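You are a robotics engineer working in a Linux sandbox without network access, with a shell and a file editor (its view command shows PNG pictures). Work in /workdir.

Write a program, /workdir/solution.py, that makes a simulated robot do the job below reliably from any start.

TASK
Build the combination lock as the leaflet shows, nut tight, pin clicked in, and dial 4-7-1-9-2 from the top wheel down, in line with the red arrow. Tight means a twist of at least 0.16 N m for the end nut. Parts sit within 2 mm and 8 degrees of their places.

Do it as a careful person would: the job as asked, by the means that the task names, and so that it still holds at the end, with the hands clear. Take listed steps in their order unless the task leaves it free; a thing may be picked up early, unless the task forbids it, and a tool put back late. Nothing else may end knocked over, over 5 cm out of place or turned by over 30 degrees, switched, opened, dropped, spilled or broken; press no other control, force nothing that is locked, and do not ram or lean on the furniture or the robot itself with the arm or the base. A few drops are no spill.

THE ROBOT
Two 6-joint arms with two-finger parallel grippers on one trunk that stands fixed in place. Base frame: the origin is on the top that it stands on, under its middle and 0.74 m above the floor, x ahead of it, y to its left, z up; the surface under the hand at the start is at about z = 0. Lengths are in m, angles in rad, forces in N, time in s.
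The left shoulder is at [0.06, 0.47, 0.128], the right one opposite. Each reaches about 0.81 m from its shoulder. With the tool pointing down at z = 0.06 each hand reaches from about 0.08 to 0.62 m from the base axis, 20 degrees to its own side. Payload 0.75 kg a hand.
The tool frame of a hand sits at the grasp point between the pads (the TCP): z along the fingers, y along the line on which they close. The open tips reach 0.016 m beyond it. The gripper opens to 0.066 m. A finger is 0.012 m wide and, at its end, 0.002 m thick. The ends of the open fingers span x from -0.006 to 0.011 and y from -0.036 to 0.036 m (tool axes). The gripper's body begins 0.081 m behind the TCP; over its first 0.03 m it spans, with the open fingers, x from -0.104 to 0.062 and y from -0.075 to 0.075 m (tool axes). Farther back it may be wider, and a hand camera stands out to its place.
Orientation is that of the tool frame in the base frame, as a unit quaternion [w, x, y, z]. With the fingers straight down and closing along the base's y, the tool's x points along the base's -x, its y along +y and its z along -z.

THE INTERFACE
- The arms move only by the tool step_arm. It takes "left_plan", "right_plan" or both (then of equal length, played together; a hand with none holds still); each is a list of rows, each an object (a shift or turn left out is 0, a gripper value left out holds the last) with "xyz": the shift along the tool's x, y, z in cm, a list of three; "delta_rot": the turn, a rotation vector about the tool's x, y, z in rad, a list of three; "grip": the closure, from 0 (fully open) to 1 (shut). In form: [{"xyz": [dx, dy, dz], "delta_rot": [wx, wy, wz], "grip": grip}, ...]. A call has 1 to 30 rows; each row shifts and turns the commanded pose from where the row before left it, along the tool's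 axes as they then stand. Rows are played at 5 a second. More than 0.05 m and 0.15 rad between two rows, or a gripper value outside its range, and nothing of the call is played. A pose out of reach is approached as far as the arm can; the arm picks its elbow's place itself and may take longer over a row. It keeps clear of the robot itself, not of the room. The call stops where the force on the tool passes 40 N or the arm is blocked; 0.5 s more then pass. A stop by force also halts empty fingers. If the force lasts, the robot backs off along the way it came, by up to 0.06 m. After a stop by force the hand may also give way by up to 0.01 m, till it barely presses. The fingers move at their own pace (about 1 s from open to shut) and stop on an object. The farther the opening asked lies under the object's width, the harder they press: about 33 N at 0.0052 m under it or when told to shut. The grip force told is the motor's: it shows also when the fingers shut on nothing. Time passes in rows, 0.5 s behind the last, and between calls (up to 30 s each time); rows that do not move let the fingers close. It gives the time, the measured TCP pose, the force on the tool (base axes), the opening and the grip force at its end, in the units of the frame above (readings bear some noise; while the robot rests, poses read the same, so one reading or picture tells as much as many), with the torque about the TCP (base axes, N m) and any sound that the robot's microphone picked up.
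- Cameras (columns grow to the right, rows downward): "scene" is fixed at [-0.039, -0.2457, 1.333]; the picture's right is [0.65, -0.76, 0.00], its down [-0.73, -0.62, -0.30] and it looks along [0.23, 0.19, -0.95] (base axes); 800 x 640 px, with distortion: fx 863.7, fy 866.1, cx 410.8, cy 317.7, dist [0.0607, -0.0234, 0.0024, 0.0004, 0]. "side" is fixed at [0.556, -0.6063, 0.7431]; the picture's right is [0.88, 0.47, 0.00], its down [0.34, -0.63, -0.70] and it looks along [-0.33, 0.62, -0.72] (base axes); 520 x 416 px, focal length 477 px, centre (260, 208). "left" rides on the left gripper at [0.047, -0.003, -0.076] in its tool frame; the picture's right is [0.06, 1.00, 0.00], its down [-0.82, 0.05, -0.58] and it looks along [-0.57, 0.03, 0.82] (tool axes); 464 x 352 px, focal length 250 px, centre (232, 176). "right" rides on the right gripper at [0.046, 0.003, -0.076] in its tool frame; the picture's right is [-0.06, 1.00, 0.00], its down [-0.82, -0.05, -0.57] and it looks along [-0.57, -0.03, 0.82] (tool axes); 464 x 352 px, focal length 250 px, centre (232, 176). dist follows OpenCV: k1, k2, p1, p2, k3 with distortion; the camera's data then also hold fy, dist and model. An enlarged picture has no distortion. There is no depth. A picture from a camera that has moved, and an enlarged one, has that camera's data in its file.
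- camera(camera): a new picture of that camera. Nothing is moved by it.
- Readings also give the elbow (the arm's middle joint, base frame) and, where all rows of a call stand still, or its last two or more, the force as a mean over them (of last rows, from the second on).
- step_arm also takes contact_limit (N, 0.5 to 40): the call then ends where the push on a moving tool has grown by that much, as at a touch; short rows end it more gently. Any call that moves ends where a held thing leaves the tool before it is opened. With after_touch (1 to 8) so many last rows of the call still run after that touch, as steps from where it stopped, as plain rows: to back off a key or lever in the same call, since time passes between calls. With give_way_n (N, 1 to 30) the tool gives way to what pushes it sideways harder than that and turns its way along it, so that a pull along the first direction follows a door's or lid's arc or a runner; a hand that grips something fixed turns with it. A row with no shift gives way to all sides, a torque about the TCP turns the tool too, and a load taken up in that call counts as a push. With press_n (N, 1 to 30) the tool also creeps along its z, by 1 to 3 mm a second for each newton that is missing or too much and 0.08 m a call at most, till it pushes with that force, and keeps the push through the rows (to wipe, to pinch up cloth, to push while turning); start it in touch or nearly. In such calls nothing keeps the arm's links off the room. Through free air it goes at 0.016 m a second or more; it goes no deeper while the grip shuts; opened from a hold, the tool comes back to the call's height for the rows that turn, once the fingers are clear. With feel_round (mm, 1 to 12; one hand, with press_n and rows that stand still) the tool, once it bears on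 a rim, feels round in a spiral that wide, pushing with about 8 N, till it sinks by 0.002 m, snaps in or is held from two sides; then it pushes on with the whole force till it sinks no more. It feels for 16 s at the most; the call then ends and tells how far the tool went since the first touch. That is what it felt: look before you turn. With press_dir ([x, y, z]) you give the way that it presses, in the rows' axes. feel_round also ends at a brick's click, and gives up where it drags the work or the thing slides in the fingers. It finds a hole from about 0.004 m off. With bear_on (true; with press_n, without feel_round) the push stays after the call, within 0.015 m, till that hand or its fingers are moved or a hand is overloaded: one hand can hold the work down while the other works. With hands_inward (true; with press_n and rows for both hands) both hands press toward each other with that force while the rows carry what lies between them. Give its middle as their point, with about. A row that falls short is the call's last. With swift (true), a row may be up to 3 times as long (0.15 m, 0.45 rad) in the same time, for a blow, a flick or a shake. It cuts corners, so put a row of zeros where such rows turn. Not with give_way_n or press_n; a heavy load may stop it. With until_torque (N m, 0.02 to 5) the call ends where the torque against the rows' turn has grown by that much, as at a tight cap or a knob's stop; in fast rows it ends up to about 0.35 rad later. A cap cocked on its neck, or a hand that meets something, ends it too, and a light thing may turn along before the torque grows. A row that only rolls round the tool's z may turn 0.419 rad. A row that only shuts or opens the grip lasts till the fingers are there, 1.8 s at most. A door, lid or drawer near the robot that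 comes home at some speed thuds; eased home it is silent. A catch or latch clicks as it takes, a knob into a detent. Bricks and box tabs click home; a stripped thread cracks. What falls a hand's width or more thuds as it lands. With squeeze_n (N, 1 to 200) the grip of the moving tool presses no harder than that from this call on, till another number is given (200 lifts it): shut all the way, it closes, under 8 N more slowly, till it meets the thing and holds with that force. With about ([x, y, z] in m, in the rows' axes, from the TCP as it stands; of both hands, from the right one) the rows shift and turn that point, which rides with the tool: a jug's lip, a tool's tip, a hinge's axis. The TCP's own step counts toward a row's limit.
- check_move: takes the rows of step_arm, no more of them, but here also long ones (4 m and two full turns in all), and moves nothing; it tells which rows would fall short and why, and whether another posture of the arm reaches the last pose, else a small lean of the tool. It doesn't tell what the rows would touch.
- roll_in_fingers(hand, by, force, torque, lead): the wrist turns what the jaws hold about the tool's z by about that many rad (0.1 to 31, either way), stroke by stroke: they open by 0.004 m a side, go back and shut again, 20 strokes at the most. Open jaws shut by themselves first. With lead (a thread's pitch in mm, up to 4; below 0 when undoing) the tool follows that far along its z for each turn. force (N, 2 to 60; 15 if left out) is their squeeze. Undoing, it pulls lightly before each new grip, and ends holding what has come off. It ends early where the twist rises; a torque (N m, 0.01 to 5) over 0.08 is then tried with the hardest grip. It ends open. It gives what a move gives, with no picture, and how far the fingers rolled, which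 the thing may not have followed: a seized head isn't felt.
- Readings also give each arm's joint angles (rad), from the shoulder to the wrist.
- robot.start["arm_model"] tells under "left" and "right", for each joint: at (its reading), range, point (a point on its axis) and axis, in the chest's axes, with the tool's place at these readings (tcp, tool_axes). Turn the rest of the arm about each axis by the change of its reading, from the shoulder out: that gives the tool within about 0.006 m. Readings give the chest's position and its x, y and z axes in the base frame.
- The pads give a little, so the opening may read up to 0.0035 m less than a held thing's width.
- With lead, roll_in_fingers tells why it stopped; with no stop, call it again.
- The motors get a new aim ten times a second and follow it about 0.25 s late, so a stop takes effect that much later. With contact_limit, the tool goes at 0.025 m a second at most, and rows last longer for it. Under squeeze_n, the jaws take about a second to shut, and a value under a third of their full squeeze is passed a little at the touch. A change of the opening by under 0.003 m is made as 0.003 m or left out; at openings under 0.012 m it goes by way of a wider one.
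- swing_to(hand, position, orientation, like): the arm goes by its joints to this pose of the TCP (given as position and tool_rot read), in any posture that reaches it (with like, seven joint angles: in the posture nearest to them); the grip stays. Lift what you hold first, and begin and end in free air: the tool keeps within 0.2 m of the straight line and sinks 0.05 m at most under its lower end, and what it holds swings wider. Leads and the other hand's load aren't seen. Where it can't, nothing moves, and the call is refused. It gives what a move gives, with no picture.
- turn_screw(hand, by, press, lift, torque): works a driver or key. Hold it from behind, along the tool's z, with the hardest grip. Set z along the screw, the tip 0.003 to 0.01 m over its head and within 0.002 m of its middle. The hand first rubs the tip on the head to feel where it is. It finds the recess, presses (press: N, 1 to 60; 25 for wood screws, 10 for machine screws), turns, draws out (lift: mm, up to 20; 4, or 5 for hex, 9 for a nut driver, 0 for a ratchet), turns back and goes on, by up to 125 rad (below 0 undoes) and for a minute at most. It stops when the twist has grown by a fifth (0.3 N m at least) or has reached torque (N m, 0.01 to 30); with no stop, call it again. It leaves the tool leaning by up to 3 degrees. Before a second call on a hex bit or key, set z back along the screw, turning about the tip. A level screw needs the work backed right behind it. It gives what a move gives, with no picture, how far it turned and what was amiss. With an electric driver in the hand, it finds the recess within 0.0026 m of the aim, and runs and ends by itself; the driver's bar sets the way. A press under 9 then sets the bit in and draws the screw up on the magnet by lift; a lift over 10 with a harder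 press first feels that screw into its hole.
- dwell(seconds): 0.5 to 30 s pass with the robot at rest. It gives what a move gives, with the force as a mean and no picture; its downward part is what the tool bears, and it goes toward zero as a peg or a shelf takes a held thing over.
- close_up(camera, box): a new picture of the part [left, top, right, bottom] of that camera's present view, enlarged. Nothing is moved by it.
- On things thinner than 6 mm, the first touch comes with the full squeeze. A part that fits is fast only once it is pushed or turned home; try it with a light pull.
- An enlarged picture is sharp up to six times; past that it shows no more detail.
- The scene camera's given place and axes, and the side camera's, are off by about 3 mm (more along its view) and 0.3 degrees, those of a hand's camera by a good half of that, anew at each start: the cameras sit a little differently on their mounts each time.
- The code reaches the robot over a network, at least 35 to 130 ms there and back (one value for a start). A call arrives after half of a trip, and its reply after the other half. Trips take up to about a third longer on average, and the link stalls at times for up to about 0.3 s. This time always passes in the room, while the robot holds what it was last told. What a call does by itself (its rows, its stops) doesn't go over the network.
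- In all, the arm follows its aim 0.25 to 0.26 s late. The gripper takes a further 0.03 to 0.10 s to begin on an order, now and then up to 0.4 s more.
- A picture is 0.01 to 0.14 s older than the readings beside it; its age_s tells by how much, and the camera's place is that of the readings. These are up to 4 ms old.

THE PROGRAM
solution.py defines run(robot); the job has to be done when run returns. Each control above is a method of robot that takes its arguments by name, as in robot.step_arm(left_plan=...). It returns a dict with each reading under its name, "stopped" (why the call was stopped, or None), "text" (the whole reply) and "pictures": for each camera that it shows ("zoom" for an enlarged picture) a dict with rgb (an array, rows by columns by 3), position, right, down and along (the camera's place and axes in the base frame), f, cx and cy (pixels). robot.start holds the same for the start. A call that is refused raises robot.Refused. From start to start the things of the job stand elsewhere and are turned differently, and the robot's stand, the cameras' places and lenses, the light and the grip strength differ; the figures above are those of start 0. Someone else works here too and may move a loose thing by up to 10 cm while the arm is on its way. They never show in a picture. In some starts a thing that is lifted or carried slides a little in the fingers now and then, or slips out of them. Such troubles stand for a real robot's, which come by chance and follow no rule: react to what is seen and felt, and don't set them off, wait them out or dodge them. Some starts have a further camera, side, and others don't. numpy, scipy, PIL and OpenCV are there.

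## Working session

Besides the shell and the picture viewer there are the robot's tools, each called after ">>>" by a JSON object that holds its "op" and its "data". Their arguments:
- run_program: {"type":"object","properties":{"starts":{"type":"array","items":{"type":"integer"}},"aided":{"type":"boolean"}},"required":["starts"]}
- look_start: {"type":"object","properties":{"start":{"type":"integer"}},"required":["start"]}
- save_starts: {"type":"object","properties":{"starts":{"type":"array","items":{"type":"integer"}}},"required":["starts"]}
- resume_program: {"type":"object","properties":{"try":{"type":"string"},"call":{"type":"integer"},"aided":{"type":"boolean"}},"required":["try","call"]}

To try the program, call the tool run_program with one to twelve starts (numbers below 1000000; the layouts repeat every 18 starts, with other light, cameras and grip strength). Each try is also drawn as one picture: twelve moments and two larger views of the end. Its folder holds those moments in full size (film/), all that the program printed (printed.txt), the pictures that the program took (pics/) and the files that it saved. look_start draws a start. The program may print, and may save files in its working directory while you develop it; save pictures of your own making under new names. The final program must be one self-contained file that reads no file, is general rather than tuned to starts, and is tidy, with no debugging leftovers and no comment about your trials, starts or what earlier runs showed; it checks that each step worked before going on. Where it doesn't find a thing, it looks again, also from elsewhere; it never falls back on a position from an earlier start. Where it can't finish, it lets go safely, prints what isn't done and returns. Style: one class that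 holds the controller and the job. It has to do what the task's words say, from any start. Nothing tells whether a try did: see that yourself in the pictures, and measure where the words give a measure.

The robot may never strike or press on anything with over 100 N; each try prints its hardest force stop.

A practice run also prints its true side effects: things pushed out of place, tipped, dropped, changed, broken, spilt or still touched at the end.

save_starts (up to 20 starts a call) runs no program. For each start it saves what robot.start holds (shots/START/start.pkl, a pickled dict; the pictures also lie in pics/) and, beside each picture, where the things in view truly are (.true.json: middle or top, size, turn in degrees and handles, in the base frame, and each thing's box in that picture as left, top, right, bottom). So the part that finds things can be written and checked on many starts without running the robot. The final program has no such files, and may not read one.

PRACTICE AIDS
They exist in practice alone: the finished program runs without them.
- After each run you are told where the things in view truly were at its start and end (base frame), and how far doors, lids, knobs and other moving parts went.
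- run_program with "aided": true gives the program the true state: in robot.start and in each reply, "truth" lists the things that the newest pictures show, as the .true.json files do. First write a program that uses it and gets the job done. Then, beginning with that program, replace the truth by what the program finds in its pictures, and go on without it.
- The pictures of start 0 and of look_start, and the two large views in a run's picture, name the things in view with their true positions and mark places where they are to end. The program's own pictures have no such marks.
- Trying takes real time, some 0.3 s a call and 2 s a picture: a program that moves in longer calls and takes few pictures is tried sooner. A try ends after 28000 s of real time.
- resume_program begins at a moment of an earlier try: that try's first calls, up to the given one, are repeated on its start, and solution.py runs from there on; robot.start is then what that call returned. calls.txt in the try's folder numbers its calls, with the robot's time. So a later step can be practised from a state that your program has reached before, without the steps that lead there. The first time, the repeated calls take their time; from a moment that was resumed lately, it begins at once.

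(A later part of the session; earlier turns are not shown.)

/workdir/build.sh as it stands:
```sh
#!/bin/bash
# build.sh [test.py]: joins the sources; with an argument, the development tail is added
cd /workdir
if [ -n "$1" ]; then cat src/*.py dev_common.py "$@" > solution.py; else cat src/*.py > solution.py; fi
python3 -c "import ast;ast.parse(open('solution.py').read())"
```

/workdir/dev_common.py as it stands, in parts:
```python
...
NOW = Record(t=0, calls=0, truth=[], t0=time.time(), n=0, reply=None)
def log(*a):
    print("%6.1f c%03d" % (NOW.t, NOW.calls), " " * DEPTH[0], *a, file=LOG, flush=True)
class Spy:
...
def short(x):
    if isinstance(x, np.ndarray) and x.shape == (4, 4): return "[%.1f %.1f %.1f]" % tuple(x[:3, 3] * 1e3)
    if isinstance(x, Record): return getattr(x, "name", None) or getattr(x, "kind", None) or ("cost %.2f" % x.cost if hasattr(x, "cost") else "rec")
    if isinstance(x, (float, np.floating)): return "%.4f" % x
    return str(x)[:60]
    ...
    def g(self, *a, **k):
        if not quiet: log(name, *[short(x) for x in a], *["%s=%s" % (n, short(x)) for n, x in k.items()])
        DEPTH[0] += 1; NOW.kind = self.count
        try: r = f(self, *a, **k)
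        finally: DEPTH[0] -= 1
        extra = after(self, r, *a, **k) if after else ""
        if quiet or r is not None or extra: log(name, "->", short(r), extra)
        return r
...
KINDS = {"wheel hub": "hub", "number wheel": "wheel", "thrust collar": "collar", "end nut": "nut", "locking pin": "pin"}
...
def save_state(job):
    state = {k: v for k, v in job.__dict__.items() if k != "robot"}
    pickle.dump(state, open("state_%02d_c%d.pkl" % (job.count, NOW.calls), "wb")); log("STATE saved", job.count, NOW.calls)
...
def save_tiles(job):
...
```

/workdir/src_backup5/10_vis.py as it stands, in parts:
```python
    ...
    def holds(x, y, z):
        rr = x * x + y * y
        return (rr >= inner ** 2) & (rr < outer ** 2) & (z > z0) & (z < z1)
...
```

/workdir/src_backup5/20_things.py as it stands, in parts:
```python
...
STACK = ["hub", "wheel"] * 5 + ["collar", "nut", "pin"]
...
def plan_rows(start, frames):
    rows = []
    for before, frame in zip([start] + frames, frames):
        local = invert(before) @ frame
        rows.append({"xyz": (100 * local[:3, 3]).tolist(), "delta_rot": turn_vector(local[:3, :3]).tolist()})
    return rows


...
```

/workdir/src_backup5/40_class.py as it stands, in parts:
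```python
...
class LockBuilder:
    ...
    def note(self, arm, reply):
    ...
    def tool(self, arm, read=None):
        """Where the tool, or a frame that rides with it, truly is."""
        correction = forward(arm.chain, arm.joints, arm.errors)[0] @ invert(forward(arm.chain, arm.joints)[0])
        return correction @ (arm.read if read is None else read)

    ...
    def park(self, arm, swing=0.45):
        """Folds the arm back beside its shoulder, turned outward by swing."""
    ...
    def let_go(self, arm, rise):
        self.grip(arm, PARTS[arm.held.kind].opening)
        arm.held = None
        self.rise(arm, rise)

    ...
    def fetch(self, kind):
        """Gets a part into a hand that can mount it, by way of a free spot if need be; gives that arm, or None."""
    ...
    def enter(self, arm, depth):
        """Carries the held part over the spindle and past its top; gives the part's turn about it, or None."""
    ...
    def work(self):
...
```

```bash
cd /workdir && cat > x5.py <<'EOF'
# development only: the fingers are opened during some carries, to test the recovery
RNG = Record(g=None); NOW.inject = False; DONE = set(); SHARE = 0.45; WHICH = ("hub", "wheel", "collar", "nut")
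_play2 = LockBuilder.play
def play2(self, arm, frames, opening=None, **o):
    if NOW.inject and self.holds(arm) and len(frames) > 4:
        NOW.inject = False
        k = int(RNG.g.integers(1, min(len(frames), 28) - 1))
        log("INJECT", arm.held.kind, "row", k, "of", len(frames))
        frames = frames[:k + 2]
        rows = plan_rows(arm.aim, frames); rows[k]["grip"] = 1 - (arm.gap + 14) / 66
        self.note(arm, self.robot.step_arm(**{arm.name + "_plan": rows}))
        arm.aim = frames[-1]; arm.parked = None
        self.note(arm, self.robot.step_arm(**{arm.name + "_plan": [{"grip": 1}]}))
        log("INJECT at", short(self.tool(arm)))
        return False
    return _play2(self, arm, frames, opening, **o)
LockBuilder.play = play2
_enter = LockBuilder.enter
def enter2(self, arm, depth):
    if self.count not in DONE and STACK[self.count] in WHICH:
        DONE.add(self.count); NOW.inject = RNG.g.random() < SHARE
    return _enter(self, arm, depth)
LockBuilder.enter = enter2
_survey = LockBuilder.survey
def survey2(self):
    try: _survey(self)
    finally:
        things = self.robot.camera(camera="scene").get("truth", [])
        log("ODD", *["%s %s tilt %s z %s;" % (t["name"], t["centre"], t["tilt"], t["foot_top_z"]) for t in things if t["name"] in KINDS
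                     and np.linalg.norm(np.array(t["centre"][:2]) - self.lock[:2, 3]) > 0.008 and (t["tilt"] > 5 or t["foot_top_z"][0] > 0.007)])
LockBuilder.survey = survey2
def run(robot):
    RNG.g = np.random.default_rng(int(abs(robot.start["left_position"][0]) * 1e4 + abs(robot.start["left_contact_force"][0]) * 10))
    job = LockBuilder(Spy(robot))
    job.dial = lambda: None
    add = job.add_part
    def add_part():
        if STACK[job.count] == "pin":
            global WHICH, SHARE
            WHICH, SHARE = ("pin",), 1
            arm = job.fetch("pin"); job.enter(arm, 9); job.let_go(arm, 0.0)
            for a in job.arms: job.park(a)
            save_state(job); save_tiles(job)
            log("PIN", [t for t in job.robot.camera(camera="scene")["truth"] if "pin" in t["name"]])
            raise RuntimeError("end of test")
        add()
    job.add_part = add_part
    try: job.work()
    except Exception: log(traceback.format_exc()); print(traceback.format_exc())
EOF
./build.sh t9.py x5.py
```

```text
(no output)
```

>>> {"op": "run_program", "data": {"starts": [200,201,202,203,204,205,206,207], "aided": true}}

```text
start 200: the program ran to its end; ended at 105 s after 105 calls; force stops 0; side effects: none; picture: runs/031_start200/film.png
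truly, at the start (base frame, m): wheel hub middle [0.34, 0.255, 0.006], turned 135.0 degrees; number wheel middle [0.076, -0.019, 0.004], turned 88.0 degrees; wheel hub middle [0.217, 0.322, 0.006], turned -115.0 degrees; number wheel middle [0.234, -0.134, 0.004], turned 169.0 degrees; wheel hub middle [0.106, 0.062, 0.006], turned -58.0 degrees; number wheel middle [0.289, -0.313, 0.004], turned 42.0 degrees; wheel hub middle [0.249, 0.164, 0.006], turned 172.0 degrees; number wheel middle [0.147, -0.253, 0.004], turned -117.0 degrees; wheel hub middle [0.335, 0.175, 0.006], turned -23.0 degrees; number wheel middle [0.328, 0.013, 0.004], turned 14.0 degrees; thrust collar middle [-0.02, 0.283, 0.004], turned -121.0 degrees; end nut middle [0.017, 0.145, 0.005], turned -21.0 degrees; locking pin middle [0.229, -0.235, 0.044], turned -96.0 degrees; combination lock leaflet middle [0.488, 0.038, 0.133], turned -89.0 degrees; combination lock body middle [0.218, 0.02, 0.063], turned -90.0 degrees; pin stand middle [0.229, -0.235, 0.017], turned -96.0 degrees
truly, at the end (base frame, m): wheel hub middle [0.34, 0.255, 0.006], turned 135.0 degrees; number wheel middle [0.076, -0.019, 0.004], turned 88.0 degrees; wheel hub middle [0.217, 0.322, 0.006], turned -115.0 degrees; number wheel middle [0.234, -0.134, 0.004], turned 169.0 degrees; wheel hub middle [0.22, 0.02, 0.048], turned -90.0 degrees; number wheel middle [0.289, -0.313, 0.004], turned 42.0 degrees; wheel hub middle [0.249, 0.164, 0.006], turned 172.0 degrees; number wheel middle [0.147, -0.253, 0.004], turned -117.0 degrees; wheel hub middle [0.335, 0.175, 0.006], turned -23.0 degrees; number wheel middle [0.328, 0.013, 0.004], turned 14.0 degrees; thrust collar middle [-0.02, 0.283, 0.004], turned -121.0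 degrees; end nut middle [0.017, 0.145, 0.005], turned -21.0 degrees; locking pin middle [0.229, -0.235, 0.044], turned -96.0 degrees; combination lock body middle [0.218, 0.02, 0.063], turned -90.0 degrees; combination lock leaflet middle [0.488, 0.038, 0.133], turned -89.0 degrees; pin stand middle [0.229, -0.235, 0.017], turned -96.0 degrees
Traceback (most recent call last):
  File "solution.py", line 2017, in run
    try: job.work()
         ~~~~~~~~^^
  File "solution.py", line 1803, in work
    self.add_part()
    ~~~~~~~~~~~~~^^
  File "solution.py", line 2015, in add_part
    add()
    ~~~^^
  File "solution.py", line 1880, in g
    extra = after(self, r, *a, **k) if after else ""
            ~~~~~^^^^^^^^^^^^^^^^^^
  File "solution.py", line 1968, in <lambda>
    trace("add_part", lambda s, r: (save_state(s), "DONE %d %s real %.0f" % (s.count, STACK[s.count], time.time() - NOW.t0))[1])
                                    ~~~~~~~~~~^^^
  File "solution.py", line 1920, in save_state
    pickle.dump(state, open("state_%02d_c%d.pkl" % (job.count, NOW.calls), "wb")); log("STATE saved", job.count, NOW.calls)
    ~~~~~~~~~~~^^^^^^^^^^^^^^^^^^^^^^^^^^^^^^^^^^^^^^^^^^^^^^^^^^^^^^^^^^^^^^^^^^
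AttributeError: Can't get local object 'run.<locals>.<lambda>'

start 201: the program ran to its end; ended at 65 s after 80 calls; force stops 0; side effects: none; picture: runs/031_start201/film.png
truly, at the start (base frame, m): wheel hub middle [0.399, 0.168, 0.006], turned 69.0 degrees; number wheel middle [0.273, -0.544, 0.004], turned -40.0 degrees; wheel hub middle [0.379, 0.018, 0.006], turned -96.0 degrees; number wheel middle [0.403, -0.456, 0.004], turned -36.0 degrees; wheel hub middle [0.253, -0.013, 0.006], turned -84.0 degrees; number wheel middle [0.331, -0.468, 0.004], turned -56.0 degrees; wheel hub middle [0.406, 0.073, 0.006], turned -74.0 degrees; number wheel middle [0.417, -0.042, 0.004], turned 140.0 degrees; wheel hub middle [0.515, 0.129, 0.006], turned -107.0 degrees; number wheel middle [0.415, -0.219, 0.004], turned 36.0 degrees; thrust collar middle [0.246, -0.139, 0.004], turned 8.0 degrees; end nut middle [0.342, 0.086, 0.005], turned -44.0 degrees; locking pin middle [0.381, -0.346, 0.044], turned -77.0 degrees; pin stand middle [0.381, -0.346, 0.017], turned -77.0 degrees; combination lock leaflet middle [0.574, -0.145, 0.133], turned -88.0 degrees; combination lock body middle [0.318, -0.13, 0.063], turned -90.0 degrees
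truly, at the end (base frame, m): wheel hub middle [0.399, 0.168, 0.006], turned 69.0 degrees; number wheel middle [0.273, -0.544, 0.004], turned -40.0 degrees; wheel hub middle [0.379, 0.018, 0.006], turned -96.0 degrees; number wheel middle [0.403, -0.456, 0.004], turned -36.0 degrees; wheel hub middle [0.32, -0.13, 0.048], turned -91.0 degrees; number wheel middle [0.331, -0.468, 0.004], turned -56.0 degrees; wheel hub middle [0.406, 0.073, 0.006], turned -74.0 degrees; number wheel middle [0.417, -0.042, 0.004], turned 140.0 degrees; wheel hub middle [0.515, 0.129, 0.006], turned -107.0 degrees; number wheel middle [0.415, -0.219, 0.004], turned 36.0 degrees; thrust collar middle [0.246, -0.139, 0.004], turned 8.0 degrees; end nut middle [0.342, 0.086, 0.005], turned -44.0 degrees; locking pin middle [0.381, -0.346, 0.044], turned -77.0 degrees; combination lock body middle [0.318, -0.13, 0.063], turned -90.0 degrees; combination lock leaflet middle [0.574, -0.145, 0.133], turned -88.0 degrees; pin stand middle [0.381, -0.346, 0.017], turned -77.0 degrees
Traceback (most recent call last):
  File "solution.py", line 2017, in run
    try: job.work()
         ~~~~~~~~^^
  File "solution.py", line 1803, in work
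    self.add_part()
    ~~~~~~~~~~~~~^^
  File "solution.py", line 2015, in add_part
    add()
    ~~~^^
  File "solution.py", line 1880, in g
    extra = after(self, r, *a, **k) if after else ""
            ~~~~~^^^^^^^^^^^^^^^^^^
  File "solution.py", line 1968, in <lambda>
    trace("add_part", lambda s, r: (save_state(s), "DONE %d %s real %.0f" % (s.count, STACK[s.count], time.time() - NOW.t0))[1])
                                    ~~~~~~~~~~^^^
  File "solution.py", line 1920, in save_state
    pickle.dump(state, open("state_%02d_c%d.pkl" % (job.count, NOW.calls), "wb")); log("STATE saved", job.count, NOW.calls)
    ~~~~~~~~~~~^^^^^^^^^^^^^^^^^^^^^^^^^^^^^^^^^^^^^^^^^^^^^^^^^^^^^^^^^^^^^^^^^^
AttributeError: Can't get local object 'run.<locals>.<lambda>'

start 202: the program ran to its end; ended at 72 s after 77 calls; force stops 0; side effects: none; picture: runs/031_start202/film.png
truly, at the start (base frame, m): wheel hub middle [0.403, 0.111, 0.006], turned -137.0 degrees; number wheel middle [0.152, -0.312, 0.004], turned -2.0 degrees; wheel hub middle [0.175, 0.171, 0.006], turned -12.0 degrees; number wheel middle [0.16, -0.076, 0.004], turned -41.0 degrees; wheel hub middle [0.163, -0.01, 0.006], turned 149.0 degrees; number wheel middle [0.311, -0.312, 0.004], turned 5.0 degrees; wheel hub middle [0.232, 0.01, 0.006], turned -111.0 degrees; number wheel middle [0.341, -0.126, 0.004], turned 61.0 degrees; wheel hub middle [0.38, -0.033, 0.006], turned -100.0 degrees; number wheel middle [0.273, -0.447, 0.004], turned -103.0 degrees; thrust collar middle [0.332, 0.021, 0.004], turned -18.0 degrees; end nut middle [0.2, 0.101, 0.005], turned 166.0 degrees; locking pin middle [0.245, -0.182, 0.044], turned -95.0 degrees; pin stand middle [0.245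, -0.182, 0.017], turned -95.0 degrees; combination lock body middle [0.268, -0.08, 0.063], turned -90.0 degrees; combination lock leaflet middle [0.553, -0.098, 0.133], turned -90.0 degrees
truly, at the end (base frame, m): wheel hub middle [0.403, 0.111, 0.006], turned -137.0 degrees; number wheel middle [0.152, -0.312, 0.004], turned -2.0 degrees; wheel hub middle [0.175, 0.171, 0.006], turned -12.0 degrees; number wheel middle [0.16, -0.076, 0.004], turned -41.0 degrees; wheel hub middle [0.163, -0.01, 0.006], turned 149.0 degrees; number wheel middle [0.311, -0.312, 0.004], turned 5.0 degrees; wheel hub middle [0.232, 0.01, 0.006], turned -111.0 degrees; number wheel middle [0.341, -0.126, 0.004], turned 61.0 degrees; wheel hub middle [0.27, -0.08, 0.048], turned -90.0 degrees; number wheel middle [0.273, -0.447, 0.004], turned -103.0 degrees; thrust collar middle [0.332, 0.021, 0.004], turned -18.0 degrees; end nut middle [0.2, 0.101, 0.005], turned 166.0 degrees; locking pin middle [0.245, -0.182, 0.044], turned -95.0 degrees; combination lock body middle [0.268, -0.08, 0.063], turned -90.0 degrees; pin stand middle [0.245, -0.182, 0.017], turned -95.0 degrees; combination lock leaflet middle [0.553, -0.098, 0.133], turned -90.0 degrees
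Traceback (most recent call last):
  File "solution.py", line 2017, in run
    try: job.work()
         ~~~~~~~~^^
  File "solution.py", line 1803, in work
    self.add_part()
    ~~~~~~~~~~~~~^^
  File "solution.py", line 2015, in add_part
    add()
    ~~~^^
  File "solution.py", line 1880, in g
    extra = after(self, r, *a, **k) if after else ""
            ~~~~~^^^^^^^^^^^^^^^^^^
  File "solution.py", line 1968, in <lambda>
    trace("add_part", lambda s, r: (save_state(s), "DONE %d %s real %.0f" % (s.count, STACK[s.count], time.time() - NOW.t0))[1])
                                    ~~~~~~~~~~^^^
  File "solution.py", line 1920, in save_state
    pickle.dump(state, open("state_%02d_c%d.pkl" % (job.count, NOW.calls), "wb")); log("STATE saved", job.count, NOW.calls)
    ~~~~~~~~~~~^^^^^^^^^^^^^^^^^^^^^^^^^^^^^^^^^^^^^^^^^^^^^^^^^^^^^^^^^^^^^^^^^^
AttributeError: Can't get local object 'run.<locals>.<lambda>'

start 203: the program ran to its end; ended at 111 s after 126 calls; force stops 0; side effects: none; picture: runs/031_start203/film.png
truly, at the start (base frame, m): wheel hub middle [0.074, 0.26, 0.006], turned 26.0 degrees; number wheel middle [0.178, -0.103, 0.004], turned 30.0 degrees; wheel hub middle [0.225, 0.351, 0.006], turned 28.0 degrees; number wheel middle [0.255, -0.251, 0.004], turned 156.0 degrees; wheel hub middle [-0.03, 0.319, 0.006], turned 15.0 degrees; number wheel middle [-0.068, -0.287, 0.004], turned -5.0 degrees; wheel hub middle [0.279, 0.339, 0.006], turned 92.0 degrees; number wheel middle [0.104, -0.143, 0.004], turned 168.0 degrees; wheel hub middle [0.079, 0.144, 0.006], turned 88.0 degrees; number wheel middle [0.208, 0.05, 0.004], turned 12.0 degrees; thrust collar middle [0.205, 0.123, 0.004], turned 120.0 degrees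; end nut middle [-0.085, 0.07, 0.005], turned -99.0 degrees; locking pin middle [0.128, -0.239, 0.044], turned -123.0 degrees; combination lock leaflet middle [0.39, 0.051, 0.133], turned -89.0 degrees; combination lock body middle [0.118, 0.02, 0.063], turned -90.0 degrees; pin stand middle [0.128, -0.239, 0.017], turned -123.0 degrees
truly, at the end (base frame, m): wheel hub middle [0.074, 0.26, 0.006], turned 26.0 degrees; number wheel middle [0.178, -0.103, 0.004], turned 30.0 degrees; wheel hub middle [0.225, 0.351, 0.006], turned 28.0 degrees; number wheel middle [0.255, -0.251, 0.004], turned 156.0 degrees; wheel hub middle [0.12, 0.02, 0.048], turned 89.0 degrees; number wheel middle [-0.068, -0.287, 0.004], turned -5.0 degrees; wheel hub middle [0.279, 0.339, 0.006], turned 92.0 degrees; number wheel middle [0.104, -0.143, 0.004], turned 168.0 degrees; wheel hub middle [0.079, 0.144, 0.006], turned 88.0 degrees; number wheel middle [0.208, 0.05, 0.004], turned 12.0 degrees; thrust collar middle [0.205, 0.123, 0.004], turned 120.0 degrees; end nut middle [-0.085, 0.07, 0.005], turned -99.0 degrees; locking pin middle [0.128, -0.239, 0.044], turned -123.0 degrees; combination lock body middle [0.118, 0.02, 0.063], turned -90.0 degrees; combination lock leaflet middle [0.39, 0.051, 0.133], turned -89.0 degrees; pin stand middle [0.128, -0.239, 0.017], turned -123.0 degrees
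Traceback (most recent call last):
  File "solution.py", line 2017, in run
    try: job.work()
         ~~~~~~~~^^
  File "solution.py", line 1803, in work
    self.add_part()
    ~~~~~~~~~~~~~^^
  File "solution.py", line 2015, in add_part
    add()
    ~~~^^
  File "solution.py", line 1880, in g
    extra = after(self, r, *a, **k) if after else ""
            ~~~~~^^^^^^^^^^^^^^^^^^
  File "solution.py", line 1968, in <lambda>
    trace("add_part", lambda s, r: (save_state(s), "DONE %d %s real %.0f" % (s.count, STACK[s.count], time.time() - NOW.t0))[1])
                                    ~~~~~~~~~~^^^
  File "solution.py", line 1920, in save_state
    pickle.dump(state, open("state_%02d_c%d.pkl" % (job.count, NOW.calls), "wb")); log("STATE saved", job.count, NOW.calls)
    ~~~~~~~~~~~^^^^^^^^^^^^^^^^^^^^^^^^^^^^^^^^^^^^^^^^^^^^^^^^^^^^^^^^^^^^^^^^^^
AttributeError: Can't get local object 'run.<locals>.<lambda>'

start 204: the program ran to its end; ended at 117 s after 132 calls; force stops 0; side effects: none; picture: runs/031_start204/film.png
truly, at the start (base frame, m): wheel hub middle [0.342, 0.343, 0.006], turned 60.0 degrees; number wheel middle [0.259, -0.097, 0.004], turned 92.0 degrees; wheel hub middle [0.452, 0.135, 0.006], turned -133.0 degrees; number wheel middle [0.168, -0.268, 0.004], turned 53.0 degrees; wheel hub middle [0.294, 0.221, 0.006], turned 22.0 degrees; number wheel middle [0.44, -0.121, 0.004], turned -126.0 degrees; wheel hub middle [0.383, 0.076, 0.006], turned -44.0 degrees; number wheel middle [0.217, -0.402, 0.004], turned 55.0 degrees; wheel hub middle [0.522, 0.241, 0.006], turned 116.0 degrees; number wheel middle [0.503, -0.163, 0.004], turned -125.0 degrees; thrust collar middle [0.47, -0.028, 0.004], turned -93.0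 degrees; end nut middle [0.237, 0.111, 0.005], turned -47.0 degrees; locking pin middle [0.491, -0.257, 0.044], turned -62.0 degrees; combination lock body middle [0.368, -0.03, 0.063], turned -90.0 degrees; pin stand middle [0.491, -0.257, 0.017], turned -62.0 degrees; combination lock leaflet middle [0.646, -0.046, 0.133], turned -90.0 degrees
truly, at the end (base frame, m): wheel hub middle [0.342, 0.343, 0.006], turned 60.0 degrees; number wheel middle [0.259, -0.097, 0.004], turned 92.0 degrees; wheel hub middle [0.452, 0.135, 0.006], turned -133.0 degrees; number wheel middle [0.168, -0.268, 0.004], turned 53.0 degrees; wheel hub middle [0.294, 0.221, 0.006], turned 22.0 degrees; number wheel middle [0.44, -0.121, 0.004], turned -126.0 degrees; wheel hub middle [0.383, 0.076, 0.006], turned -44.0 degrees; number wheel middle [0.217, -0.402, 0.004], turned 55.0 degrees; wheel hub middle [0.369, -0.03, 0.048], turned 90.0 degrees; number wheel middle [0.503, -0.163, 0.004], turned -125.0 degrees; thrust collar middle [0.47, -0.028, 0.004], turned -93.0 degrees; end nut middle [0.237, 0.111, 0.005], turned -47.0 degrees; locking pin middle [0.491, -0.257, 0.044], turned -62.0 degrees; combination lock body middle [0.367, -0.03, 0.063], turned -90.0 degrees; combination lock leaflet middle [0.646, -0.046, 0.133], turned -90.0 degrees; pin stand middle [0.491, -0.257, 0.017], turned -62.0 degrees
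Traceback (most recent call last):
  File "solution.py", line 2017, in run
    try: job.work()
         ~~~~~~~~^^
  File "solution.py", line 1803, in work
    self.add_part()
    ~~~~~~~~~~~~~^^
  File "solution.py", line 2015, in add_part
    add()
    ~~~^^
  File "solution.py", line 1880, in g
    extra = after(self, r, *a, **k) if after else ""
            ~~~~~^^^^^^^^^^^^^^^^^^
  File "solution.py", line 1968, in <lambda>
    trace("add_part", lambda s, r: (save_state(s), "DONE %d %s real %.0f" % (s.count, STACK[s.count], time.time() - NOW.t0))[1])
                                    ~~~~~~~~~~^^^
  File "solution.py", line 1920, in save_state
    pickle.dump(state, open("state_%02d_c%d.pkl" % (job.count, NOW.calls), "wb")); log("STATE saved", job.count, NOW.calls)
    ~~~~~~~~~~~^^^^^^^^^^^^^^^^^^^^^^^^^^^^^^^^^^^^^^^^^^^^^^^^^^^^^^^^^^^^^^^^^^
AttributeError: Can't get local object 'run.<locals>.<lambda>'

start 205: the program ran to its end; ended at 111 s after 141 calls; force stops 0; side effects: none; picture: runs/031_start205/film.png
truly, at the start (base frame, m): wheel hub middle [0.167, 0.142, 0.006], turned 152.0 degrees; number wheel middle [0.284, -0.118, 0.004], turned 17.0 degrees; wheel hub middle [0.168, 0.262, 0.006], turned -115.0 degrees; number wheel middle [0.162, -0.187, 0.004], turned -85.0 degrees; wheel hub middle [0.162, 0.346, 0.006], turned 120.0 degrees; number wheel middle [0.167, -0.261, 0.004], turned -77.0 degrees; wheel hub middle [0.188, -0.001, 0.006], turned 107.0 degrees; number wheel middle [0.425, -0.196, 0.004], turned -84.0 degrees; wheel hub middle [0.371, 0.029, 0.006], turned -100.0 degrees; number wheel middle [0.26, -0.045, 0.004], turned -24.0 degrees; thrust collar middle [0.336, 0.164, 0.004], turned -123.0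 degrees; end nut middle [0.31, 0.408, 0.005], turned 159.0 degrees; locking pin middle [0.372, -0.052, 0.044], turned -99.0 degrees; combination lock body middle [0.268, 0.07, 0.063], turned -90.0 degrees; combination lock leaflet middle [0.525, 0.085, 0.133], turned -92.0 degrees; pin stand middle [0.372, -0.052, 0.017], turned -99.0 degrees
truly, at the end (base frame, m): wheel hub middle [0.167, 0.142, 0.006], turned 152.0 degrees; number wheel middle [0.284, -0.118, 0.004], turned 17.0 degrees; wheel hub middle [0.221, 0.162, 0.006], turned -94.0 degrees; number wheel middle [0.162, -0.187, 0.004], turned -85.0 degrees; wheel hub middle [0.162, 0.346, 0.006], turned 120.0 degrees; number wheel middle [0.167, -0.261, 0.004], turned -77.0 degrees; wheel hub middle [0.188, -0.001, 0.006], turned 107.0 degrees; number wheel middle [0.425, -0.196, 0.004], turned -84.0 degrees; wheel hub middle [0.27, 0.07, 0.048], turned -89.0 degrees; number wheel middle [0.26, -0.045, 0.004], turned -24.0 degrees; thrust collar middle [0.336, 0.164, 0.004], turned -123.0 degrees; end nut middle [0.31, 0.408, 0.005], turned 159.0 degrees; locking pin middle [0.372, -0.052, 0.044], turned -99.0 degrees; combination lock body middle [0.268, 0.07, 0.063], turned -90.0 degrees; pin stand middle [0.372, -0.052, 0.017], turned -99.0 degrees; combination lock leaflet middle [0.525, 0.085, 0.133], turned -92.0 degrees
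Traceback (most recent call last):
  File "solution.py", line 2017, in run
    try: job.work()
         ~~~~~~~~^^
  File "solution.py", line 1803, in work
    self.add_part()
    ~~~~~~~~~~~~~^^
  File "solution.py", line 2015, in add_part
    add()
    ~~~^^
  File "solution.py", line 1880, in g
    extra = after(self, r, *a, **k) if after else ""
            ~~~~~^^^^^^^^^^^^^^^^^^
  File "solution.py", line 1968, in <lambda>
    trace("add_part", lambda s, r: (save_state(s), "DONE %d %s real %.0f" % (s.count, STACK[s.count], time.time() - NOW.t0))[1])
                                    ~~~~~~~~~~^^^
  File "solution.py", line 1920, in save_state
    pickle.dump(state, open("state_%02d_c%d.pkl" % (job.count, NOW.calls), "wb")); log("STATE saved", job.count, NOW.calls)
    ~~~~~~~~~~~^^^^^^^^^^^^^^^^^^^^^^^^^^^^^^^^^^^^^^^^^^^^^^^^^^^^^^^^^^^^^^^^^^
AttributeError: Can't get local object 'run.<locals>.<lambda>'

start 206: the program ran to its end; ended at 108 s after 129 calls; force stops 0; side effects: none; picture: runs/031_start206/film.png
truly, at the start (base frame, m): wheel hub middle [0.012, 0.128, 0.006], turned 13.0 degrees; number wheel middle [0.161, -0.093, 0.004], turned -138.0 degrees; wheel hub middle [0.175, -0.027, 0.006], turned -130.0 degrees; number wheel middle [0.226, -0.449, 0.004], turned -162.0 degrees; wheel hub middle [0.316, -0.017, 0.006], turned -64.0 degrees; number wheel middle [0.347, -0.155, 0.004], turned -145.0 degrees; wheel hub middle [0.097, 0.109, 0.006], turned -120.0 degrees; number wheel middle [0.229, -0.244, 0.004], turned -173.0 degrees; wheel hub middle [0.336, 0.068, 0.006], turned -167.0 degrees; number wheel middle [0.179, -0.177, 0.004], turned 29.0 degrees; thrust collar middle [0.41, -0.172, 0.004], turned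 -95.0 degrees; end nut middle [0.293, 0.191, 0.005], turned -178.0 degrees; locking pin middle [0.307, -0.299, 0.044], turned -58.0 degrees; pin stand middle [0.307, -0.299, 0.017], turned -58.0 degrees; combination lock body middle [0.268, -0.13, 0.063], turned -90.0 degrees; combination lock leaflet middle [0.547, -0.126, 0.133], turned -90.0 degrees
truly, at the end (base frame, m): wheel hub middle [0.012, 0.128, 0.006], turned 13.0 degrees; number wheel middle [0.161, -0.093, 0.004], turned -138.0 degrees; wheel hub middle [0.27, -0.13, 0.048], turned -91.0 degrees; number wheel middle [0.226, -0.449, 0.004], turned -162.0 degrees; wheel hub middle [0.242, 0.069, 0.006], turned -105.0 degrees; number wheel middle [0.347, -0.155, 0.004], turned -145.0 degrees; wheel hub middle [0.097, 0.109, 0.006], turned -120.0 degrees; number wheel middle [0.229, -0.244, 0.004], turned -173.0 degrees; wheel hub middle [0.336, 0.068, 0.006], turned -167.0 degrees; number wheel middle [0.179, -0.177, 0.004], turned 29.0 degrees; thrust collar middle [0.41, -0.172, 0.004], turned -95.0 degrees; end nut middle [0.293, 0.191, 0.005], turned -178.0 degrees; locking pin middle [0.307, -0.299, 0.044], turned -58.0 degrees; combination lock body middle [0.267, -0.13, 0.063], turned -90.0 degrees; pin stand middle [0.307, -0.299, 0.017], turned -58.0 degrees; combination lock leaflet middle [0.547, -0.126, 0.133], turned -90.0 degrees
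Traceback (most recent call last):
  File "solution.py", line 2017, in run
    try: job.work()
         ~~~~~~~~^^
  File "solution.py", line 1803, in work
    self.add_part()
    ~~~~~~~~~~~~~^^
  File "solution.py", line 2015, in add_part
    add()
    ~~~^^
  File "solution.py", line 1880, in g
    extra = after(self, r, *a, **k) if after else ""
            ~~~~~^^^^^^^^^^^^^^^^^^
  File "solution.py", line 1968, in <lambda>
    trace("add_part", lambda s, r: (save_state(s), "DONE %d %s real %.0f" % (s.count, STACK[s.count], time.time() - NOW.t0))[1])
                                    ~~~~~~~~~~^^^
  File "solution.py", line 1920, in save_state
    pickle.dump(state, open("state_%02d_c%d.pkl" % (job.count, NOW.calls), "wb")); log("STATE saved", job.count, NOW.calls)
    ~~~~~~~~~~~^^^^^^^^^^^^^^^^^^^^^^^^^^^^^^^^^^^^^^^^^^^^^^^^^^^^^^^^^^^^^^^^^^
AttributeError: Can't get local object 'run.<locals>.<lambda>'

start 207: the program ran to its end; ended at 139 s after 159 calls; force stops 0; side effects: none; picture: runs/031_start207/film.png
truly, at the start (base frame, m): wheel hub middle [0.322, -0.092, 0.006], turned 57.0 degrees; number wheel middle [0.28, 0.146, 0.004], turned 42.0 degrees; wheel hub middle [0.041, 0.203, 0.006], turned -60.0 degrees; number wheel middle [0.299, 0.047, 0.004], turned -63.0 degrees; wheel hub middle [0.174, 0.305, 0.006], turned 108.0 degrees; number wheel middle [0.179, -0.245, 0.004], turned -89.0 degrees; wheel hub middle [0.292, 0.217, 0.006], turned -145.0 degrees; number wheel middle [-0.005, -0.147, 0.004], turned 156.0 degrees; wheel hub middle [0.346, 0.294, 0.006], turned 162.0 degrees; number wheel middle [0.07, -0.078, 0.004], turned -174.0 degrees; thrust collar middle [0.231, -0.115, 0.004], turned -46.0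 degrees; end nut middle [0.098, 0.068, 0.005], turned 158.0 degrees; locking pin middle [0.285, -0.238, 0.044], turned -125.0 degrees; pin stand middle [0.285, -0.238, 0.017], turned -125.0 degrees; combination lock leaflet middle [0.487, 0.04, 0.133], turned -94.0 degrees; combination lock body middle [0.218, 0.02, 0.063], turned -90.0 degrees
truly, at the end (base frame, m): wheel hub middle [0.272, -0.167, 0.006], turned 65.0 degrees; number wheel middle [0.28, 0.146, 0.004], turned 42.0 degrees; wheel hub middle [0.041, 0.203, 0.006], turned -60.0 degrees; number wheel middle [0.299, 0.047, 0.004], turned -63.0 degrees; wheel hub middle [0.21, 0.096, 0.006], turned 95.0 degrees; number wheel middle [0.179, -0.245, 0.004], turned -89.0 degrees; wheel hub middle [0.292, 0.217, 0.006], turned -145.0 degrees; number wheel middle [-0.005, -0.147, 0.004], turned 156.0 degrees; wheel hub middle [0.22, 0.019, 0.048], turned 89.0 degrees; number wheel middle [0.07, -0.078, 0.004], turned -174.0 degrees; thrust collar middle [0.231, -0.115, 0.004], turned -46.0 degrees; end nut middle [0.098, 0.068, 0.005], turned 158.0 degrees; locking pin middle [0.285, -0.238, 0.044], turned -125.0 degrees; combination lock body middle [0.218, 0.02, 0.063], turned -90.0 degrees; combination lock leaflet middle [0.487, 0.04, 0.133], turned -94.0 degrees; pin stand middle [0.285, -0.238, 0.017], turned -125.0 degrees
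Traceback (most recent call last):
  File "solution.py", line 2017, in run
    try: job.work()
         ~~~~~~~~^^
  File "solution.py", line 1803, in work
    self.add_part()
    ~~~~~~~~~~~~~^^
  File "solution.py", line 2015, in add_part
    add()
    ~~~^^
  File "solution.py", line 1880, in g
    extra = after(self, r, *a, **k) if after else ""
            ~~~~~^^^^^^^^^^^^^^^^^^
  File "solution.py", line 1968, in <lambda>
    trace("add_part", lambda s, r: (save_state(s), "DONE %d %s real %.0f" % (s.count, STACK[s.count], time.time() - NOW.t0))[1])
                                    ~~~~~~~~~~^^^
  File "solution.py", line 1920, in save_state
    pickle.dump(state, open("state_%02d_c%d.pkl" % (job.count, NOW.calls), "wb")); log("STATE saved", job.count, NOW.calls)
    ~~~~~~~~~~~^^^^^^^^^^^^^^^^^^^^^^^^^^^^^^^^^^^^^^^^^^^^^^^^^^^^^^^^^^^^^^^^^^
AttributeError: Can't get local object 'run.<locals>.<lambda>'
```

```bash
cd /workdir && python3 - <<'EOF'
s=open('x5.py').read()
i=s.index('def run(robot):')
s=s[:i]+'''_add = LockBuilder.add_part
def add2(job):
    global WHICH, SHARE
    if STACK[job.count] == "pin":
        WHICH, SHARE = ("pin",), 1
        arm = job.fetch("pin"); job.enter(arm, 9); job.let_go(arm, 0.0)
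        for a in job.arms: job.park(a)
        save_state(job); save_tiles(job)
        log("PIN", [t for t in job.robot.camera(camera="scene")["truth"] if "pin" in t["name"]])
        raise RuntimeError("end of test")
    _add(job)
LockBuilder.add_part = add2
def run(robot):
    RNG.g = np.random.default_rng(int(abs(robot.start["left_position"][0]) * 1e4 + abs(robot.start["left_contact_force"][0]) * 10))
    job = LockBuilder(Spy(robot))
    try: job.work()
    except Exception: log(traceback.format_exc()); print(traceback.format_exc()[-300:])
'''
open('x5.py','w').write(s)
EOF
./build.sh t9.py x5.py; grep -hE "INJECT|ODD" runs/031_*/log.txt | cut -c1-200
```

```text
  14.5 c026  ODD
   8.9 c026  ODD
  11.3 c026  ODD
  12.7 c026  ODD
  47.1 c053       INJECT hub row 8 of 15
  51.0 c055       INJECT at [24.9 129.2 127.4]
  64.3 c082   ODD
  14.6 c026  ODD
  13.4 c026  ODD
  43.7 c053       INJECT hub row 5 of 9
  46.9 c055       INJECT at [242.1 127.1 131.8]
  58.5 c082   ODD
  73.2 c105   ODD
   8.6 c026  ODD
  41.5 c054       INJECT hub row 4 of 13
  44.7 c056       INJECT at [298.0 -74.6 146.3]
  57.8 c083   ODD
  13.4 c026  ODD
  47.2 c053       INJECT hub row 9 of 12
  51.5 c055       INJECT at [200.2 55.1 139.1]
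  64.0 c082   ODD
  96.9 c120   ODD
```

>>> {"op": "run_program", "data": {"starts": [200,201,202,204,205,206], "aided": true}}

```text
start 200: the program ran to its end; ended at 1000 s after 945 calls; force stops 0; side effects: none; picture: runs/032_start200/film.png
truly, at the start (base frame, m): wheel hub middle [0.34, 0.255, 0.006], turned 135.0 degrees; number wheel middle [0.076, -0.019, 0.004], turned 88.0 degrees; wheel hub middle [0.217, 0.322, 0.006], turned -115.0 degrees; number wheel middle [0.234, -0.134, 0.004], turned 169.0 degrees; wheel hub middle [0.106, 0.062, 0.006], turned -58.0 degrees; number wheel middle [0.289, -0.313, 0.004], turned 42.0 degrees; wheel hub middle [0.249, 0.164, 0.006], turned 172.0 degrees; number wheel middle [0.147, -0.253, 0.004], turned -117.0 degrees; wheel hub middle [0.335, 0.175, 0.006], turned -23.0 degrees; number wheel middle [0.328, 0.013, 0.004], turned 14.0 degrees; thrust collar middle [-0.02, 0.283, 0.004], turned -121.0 degrees; end nut middle [0.017, 0.145, 0.005], turned -21.0 degrees; locking pin middle [0.229, -0.235, 0.044], turned -96.0 degrees; combination lock leaflet middle [0.488, 0.038, 0.133], turned -89.0 degrees; combination lock body middle [0.218, 0.02, 0.063], turned -90.0 degrees; pin stand middle [0.229, -0.235, 0.017], turned -96.0 degrees
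truly, at the end (base frame, m): wheel hub middle [0.22, 0.02, 0.047], turned 88.0 degrees; number wheel middle [0.22, 0.02, 0.092], turned 118.0 degrees; number wheel middle [0.22, 0.02, 0.048], turned -157.0 degrees; number wheel middle [0.22, 0.02, 0.07], turned -123.0 degrees; wheel hub middle [0.22, 0.02, 0.08], turned 88.0 degrees; number wheel middle [0.22, 0.02, 0.081], turned 29.0 degrees; wheel hub middle [0.22, 0.02, 0.069], turned -92.0 degrees; number wheel middle [0.22, 0.02, 0.059], turned -52.0 degrees; thrust collar middle [0.22, 0.02, 0.101], turned -72.0 degrees; end nut middle [0.22, 0.02, 0.11], turned -99.0 degrees; locking pin middle [0.217, -0.178, 0.009], turned 87.0 degrees; pin stand middle [0.228, -0.237, 0.017], turned -97.0 degrees
Not done: end of test; left to do: pin, dialling.

start 201: the program ran to its end; ended at 867 s after 947 calls; force stops 0; side effects: none; picture: runs/032_start201/film.png
truly, at the start (base frame, m): wheel hub middle [0.399, 0.168, 0.006], turned 69.0 degrees; number wheel middle [0.273, -0.544, 0.004], turned -40.0 degrees; wheel hub middle [0.379, 0.018, 0.006], turned -96.0 degrees; number wheel middle [0.403, -0.456, 0.004], turned -36.0 degrees; wheel hub middle [0.253, -0.013, 0.006], turned -84.0 degrees; number wheel middle [0.331, -0.468, 0.004], turned -56.0 degrees; wheel hub middle [0.406, 0.073, 0.006], turned -74.0 degrees; number wheel middle [0.417, -0.042, 0.004], turned 140.0 degrees; wheel hub middle [0.515, 0.129, 0.006], turned -107.0 degrees; number wheel middle [0.415, -0.219, 0.004], turned 36.0 degrees; thrust collar middle [0.246, -0.139, 0.004], turned 8.0 degrees; end nut middle [0.342, 0.086, 0.005], turned -44.0 degrees; locking pin middle [0.381, -0.346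, 0.044], turned -77.0 degrees; pin stand middle [0.381, -0.346, 0.017], turned -77.0 degrees; combination lock leaflet middle [0.574, -0.145, 0.133], turned -88.0 degrees; combination lock body middle [0.318, -0.13, 0.063], turned -90.0 degrees
truly, at the end (base frame, m): number wheel middle [0.319, -0.13, 0.059], turned -54.0 degrees; number wheel middle [0.319, -0.13, 0.048], turned -157.0 degrees; number wheel middle [0.319, -0.129, 0.07], turned -123.0 degrees; number wheel middle [0.32, -0.13, 0.092], turned 116.0 degrees; number wheel middle [0.319, -0.129, 0.081], turned 28.0 degrees; thrust collar middle [0.319, -0.13, 0.101], turned -164.0 degrees; end nut middle [0.32, -0.13, 0.11], turned -13.0 degrees; locking pin middle [0.331, -0.288, 0.009], turned 25.0 degrees; pin stand middle [0.379, -0.347, 0.017], turned -77.0 degrees
Not done: end of test; left to do: pin, dialling.

start 202: the program ran to its end; ended at 1796 s after 2048 calls; force stops 0; side effects: none; picture: runs/032_start202/film.png
truly, at the start (base frame, m): wheel hub middle [0.403, 0.111, 0.006], turned -137.0 degrees; number wheel middle [0.152, -0.312, 0.004], turned -2.0 degrees; wheel hub middle [0.175, 0.171, 0.006], turned -12.0 degrees; number wheel middle [0.16, -0.076, 0.004], turned -41.0 degrees; wheel hub middle [0.163, -0.01, 0.006], turned 149.0 degrees; number wheel middle [0.311, -0.312, 0.004], turned 5.0 degrees; wheel hub middle [0.232, 0.01, 0.006], turned -111.0 degrees; number wheel middle [0.341, -0.126, 0.004], turned 61.0 degrees; wheel hub middle [0.38, -0.033, 0.006], turned -100.0 degrees; number wheel middle [0.273, -0.447, 0.004], turned -103.0 degrees; thrust collar middle [0.332, 0.021, 0.004], turned -18.0 degrees; end nut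 middle [0.2, 0.101, 0.005], turned 166.0 degrees; locking pin middle [0.245, -0.182, 0.044], turned -95.0 degrees; pin stand middle [0.245, -0.182, 0.017], turned -95.0 degrees; combination lock body middle [0.268, -0.08, 0.063], turned -90.0 degrees; combination lock leaflet middle [0.553, -0.098, 0.133], turned -90.0 degrees
truly, at the end (base frame, m): 
Not done: the hub does not get to its place; left to do: hub, wheel, hub, wheel, collar, nut, pin, dialling.

start 204: the program ran to its end; ended at 652 s after 859 calls; force stops 0; side effects: none; picture: runs/032_start204/film.png
truly, at the start (base frame, m): wheel hub middle [0.342, 0.343, 0.006], turned 60.0 degrees; number wheel middle [0.259, -0.097, 0.004], turned 92.0 degrees; wheel hub middle [0.452, 0.135, 0.006], turned -133.0 degrees; number wheel middle [0.168, -0.268, 0.004], turned 53.0 degrees; wheel hub middle [0.294, 0.221, 0.006], turned 22.0 degrees; number wheel middle [0.44, -0.121, 0.004], turned -126.0 degrees; wheel hub middle [0.383, 0.076, 0.006], turned -44.0 degrees; number wheel middle [0.217, -0.402, 0.004], turned 55.0 degrees; wheel hub middle [0.522, 0.241, 0.006], turned 116.0 degrees; number wheel middle [0.503, -0.163, 0.004], turned -125.0 degrees; thrust collar middle [0.47, -0.028, 0.004], turned -93.0 degrees; end nut middle [0.237, 0.111, 0.005], turned -47.0 degrees; locking pin middle [0.491, -0.257, 0.044], turned -62.0 degrees; combination lock body middle [0.368, -0.03, 0.063], turned -90.0 degrees; pin stand middle [0.491, -0.257, 0.017], turned -62.0 degrees; combination lock leaflet middle [0.646, -0.046, 0.133], turned -90.0 degrees
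truly, at the end (base frame, m): wheel hub middle [0.342, 0.343, 0.006], turned 60.0 degrees; number wheel middle [0.37, -0.031, 0.059], turned -49.0 degrees; wheel hub middle [0.37, -0.03, 0.069], turned -92.0 degrees; number wheel middle [0.37, -0.03, 0.048], turned -153.0 degrees; wheel hub middle [0.294, 0.221, 0.006], turned 22.0 degrees; number wheel middle [0.44, -0.121, 0.004], turned -126.0 degrees; wheel hub middle [0.37, -0.03, 0.058], turned -91.0 degrees; number wheel middle [0.349, -0.141, 0.017], turned 3.0 degrees; wheel hub middle [0.37, -0.03, 0.047], turned 89.0 degrees; number wheel middle [0.503, -0.163, 0.004], turned -125.0 degrees; thrust collar middle [0.47, -0.028, 0.004], turned -93.0 degrees; end nut middle [0.237, 0.111, 0.005], turned -47.0 degrees; locking pin middle [0.491, -0.257, 0.044], turned -62.0 degrees
Not done: the wheel does not get to its place; left to do: wheel, hub, wheel, hub, wheel, collar, nut, pin, dialling.

start 205: the program ran to its end; ended at 1847 s after 2233 calls; force stops 0; side effects: none; picture: runs/032_start205/film.png
truly, at the start (base frame, m): wheel hub middle [0.167, 0.142, 0.006], turned 152.0 degrees; number wheel middle [0.284, -0.118, 0.004], turned 17.0 degrees; wheel hub middle [0.168, 0.262, 0.006], turned -115.0 degrees; number wheel middle [0.162, -0.187, 0.004], turned -85.0 degrees; wheel hub middle [0.162, 0.346, 0.006], turned 120.0 degrees; number wheel middle [0.167, -0.261, 0.004], turned -77.0 degrees; wheel hub middle [0.188, -0.001, 0.006], turned 107.0 degrees; number wheel middle [0.425, -0.196, 0.004], turned -84.0 degrees; wheel hub middle [0.371, 0.029, 0.006], turned -100.0 degrees; number wheel middle [0.26, -0.045, 0.004], turned -24.0 degrees; thrust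 collar middle [0.336, 0.164, 0.004], turned -123.0 degrees; end nut middle [0.31, 0.408, 0.005], turned 159.0 degrees; locking pin middle [0.372, -0.052, 0.044], turned -99.0 degrees; combination lock body middle [0.268, 0.07, 0.063], turned -90.0 degrees; combination lock leaflet middle [0.525, 0.085, 0.133], turned -92.0 degrees; pin stand middle [0.372, -0.052, 0.017], turned -99.0 degrees
truly, at the end (base frame, m): number wheel middle [0.27, 0.07, 0.07], turned -120.0 degrees; wheel hub middle [0.27, 0.07, 0.08], turned -90.0 degrees; number wheel middle [0.27, 0.07, 0.059], turned -47.0 degrees; wheel hub middle [0.238, 0.137, 0.006], turned 21.0 degrees; number wheel middle [0.167, -0.261, 0.004], turned -77.0 degrees; number wheel middle [0.27, 0.07, 0.081], turned 31.0 degrees; wheel hub middle [0.27, 0.07, 0.047], turned -90.0 degrees; number wheel middle [0.27, 0.07, 0.048], turned -154.0 degrees; thrust collar middle [0.336, 0.164, 0.004], turned -123.0 degrees; end nut middle [0.31, 0.408, 0.005], turned 159.0 degrees; locking pin middle [0.372, -0.052, 0.044], turned -99.0 degrees
Not done: the hub does not get to its place; left to do: hub, wheel, collar, nut, pin, dialling.

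start 206: the program ran to its end; ended at 826 s after 1045 calls; force stops 0; side effects: none; picture: runs/032_start206/film.png
truly, at the start (base frame, m): wheel hub middle [0.012, 0.128, 0.006], turned 13.0 degrees; number wheel middle [0.161, -0.093, 0.004], turned -138.0 degrees; wheel hub middle [0.175, -0.027, 0.006], turned -130.0 degrees; number wheel middle [0.226, -0.449, 0.004], turned -162.0 degrees; wheel hub middle [0.316, -0.017, 0.006], turned -64.0 degrees; number wheel middle [0.347, -0.155, 0.004], turned -145.0 degrees; wheel hub middle [0.097, 0.109, 0.006], turned -120.0 degrees; number wheel middle [0.229, -0.244, 0.004], turned -173.0 degrees; wheel hub middle [0.336, 0.068, 0.006], turned -167.0 degrees; number wheel middle [0.179, -0.177, 0.004], turned 29.0 degrees; thrust collar middle [0.41, -0.172, 0.004], turned -95.0 degrees; end nut middle [0.293, 0.191, 0.005], turned -178.0 degrees; locking pin middle [0.307, -0.299, 0.044], turned -58.0 degrees; pin stand middle [0.307, -0.299, 0.017], turned -58.0 degrees; combination lock body middle [0.268, -0.13, 0.063], turned -90.0 degrees; combination lock leaflet middle [0.547, -0.126, 0.133], turned -90.0 degrees
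truly, at the end (base frame, m): number wheel middle [0.27, -0.13, 0.059], turned -50.0 degrees; wheel hub middle [0.226, -0.107, 0.01], turned 169.0 degrees; number wheel middle [0.27, -0.13, 0.07], turned -119.0 degrees; number wheel middle [0.347, -0.155, 0.004], turned -145.0 degrees; number wheel middle [0.27, -0.129, 0.081], turned 30.0 degrees; wheel hub middle [0.27, -0.129, 0.08], turned 90.0 degrees; number wheel middle [0.27, -0.13, 0.048], turned -153.0 degrees; thrust collar middle [0.41, -0.172, 0.004], turned -95.0 degrees; end nut middle [0.293, 0.191, 0.005], turned -178.0 degrees; locking pin middle [0.307, -0.299, 0.044], turned -58.0 degrees; pin stand middle [0.307, -0.299, 0.017], turned -58.0 degrees
Not done: the hub does not get to its place; left to do: hub, wheel, collar, nut, pin, dialling.
```

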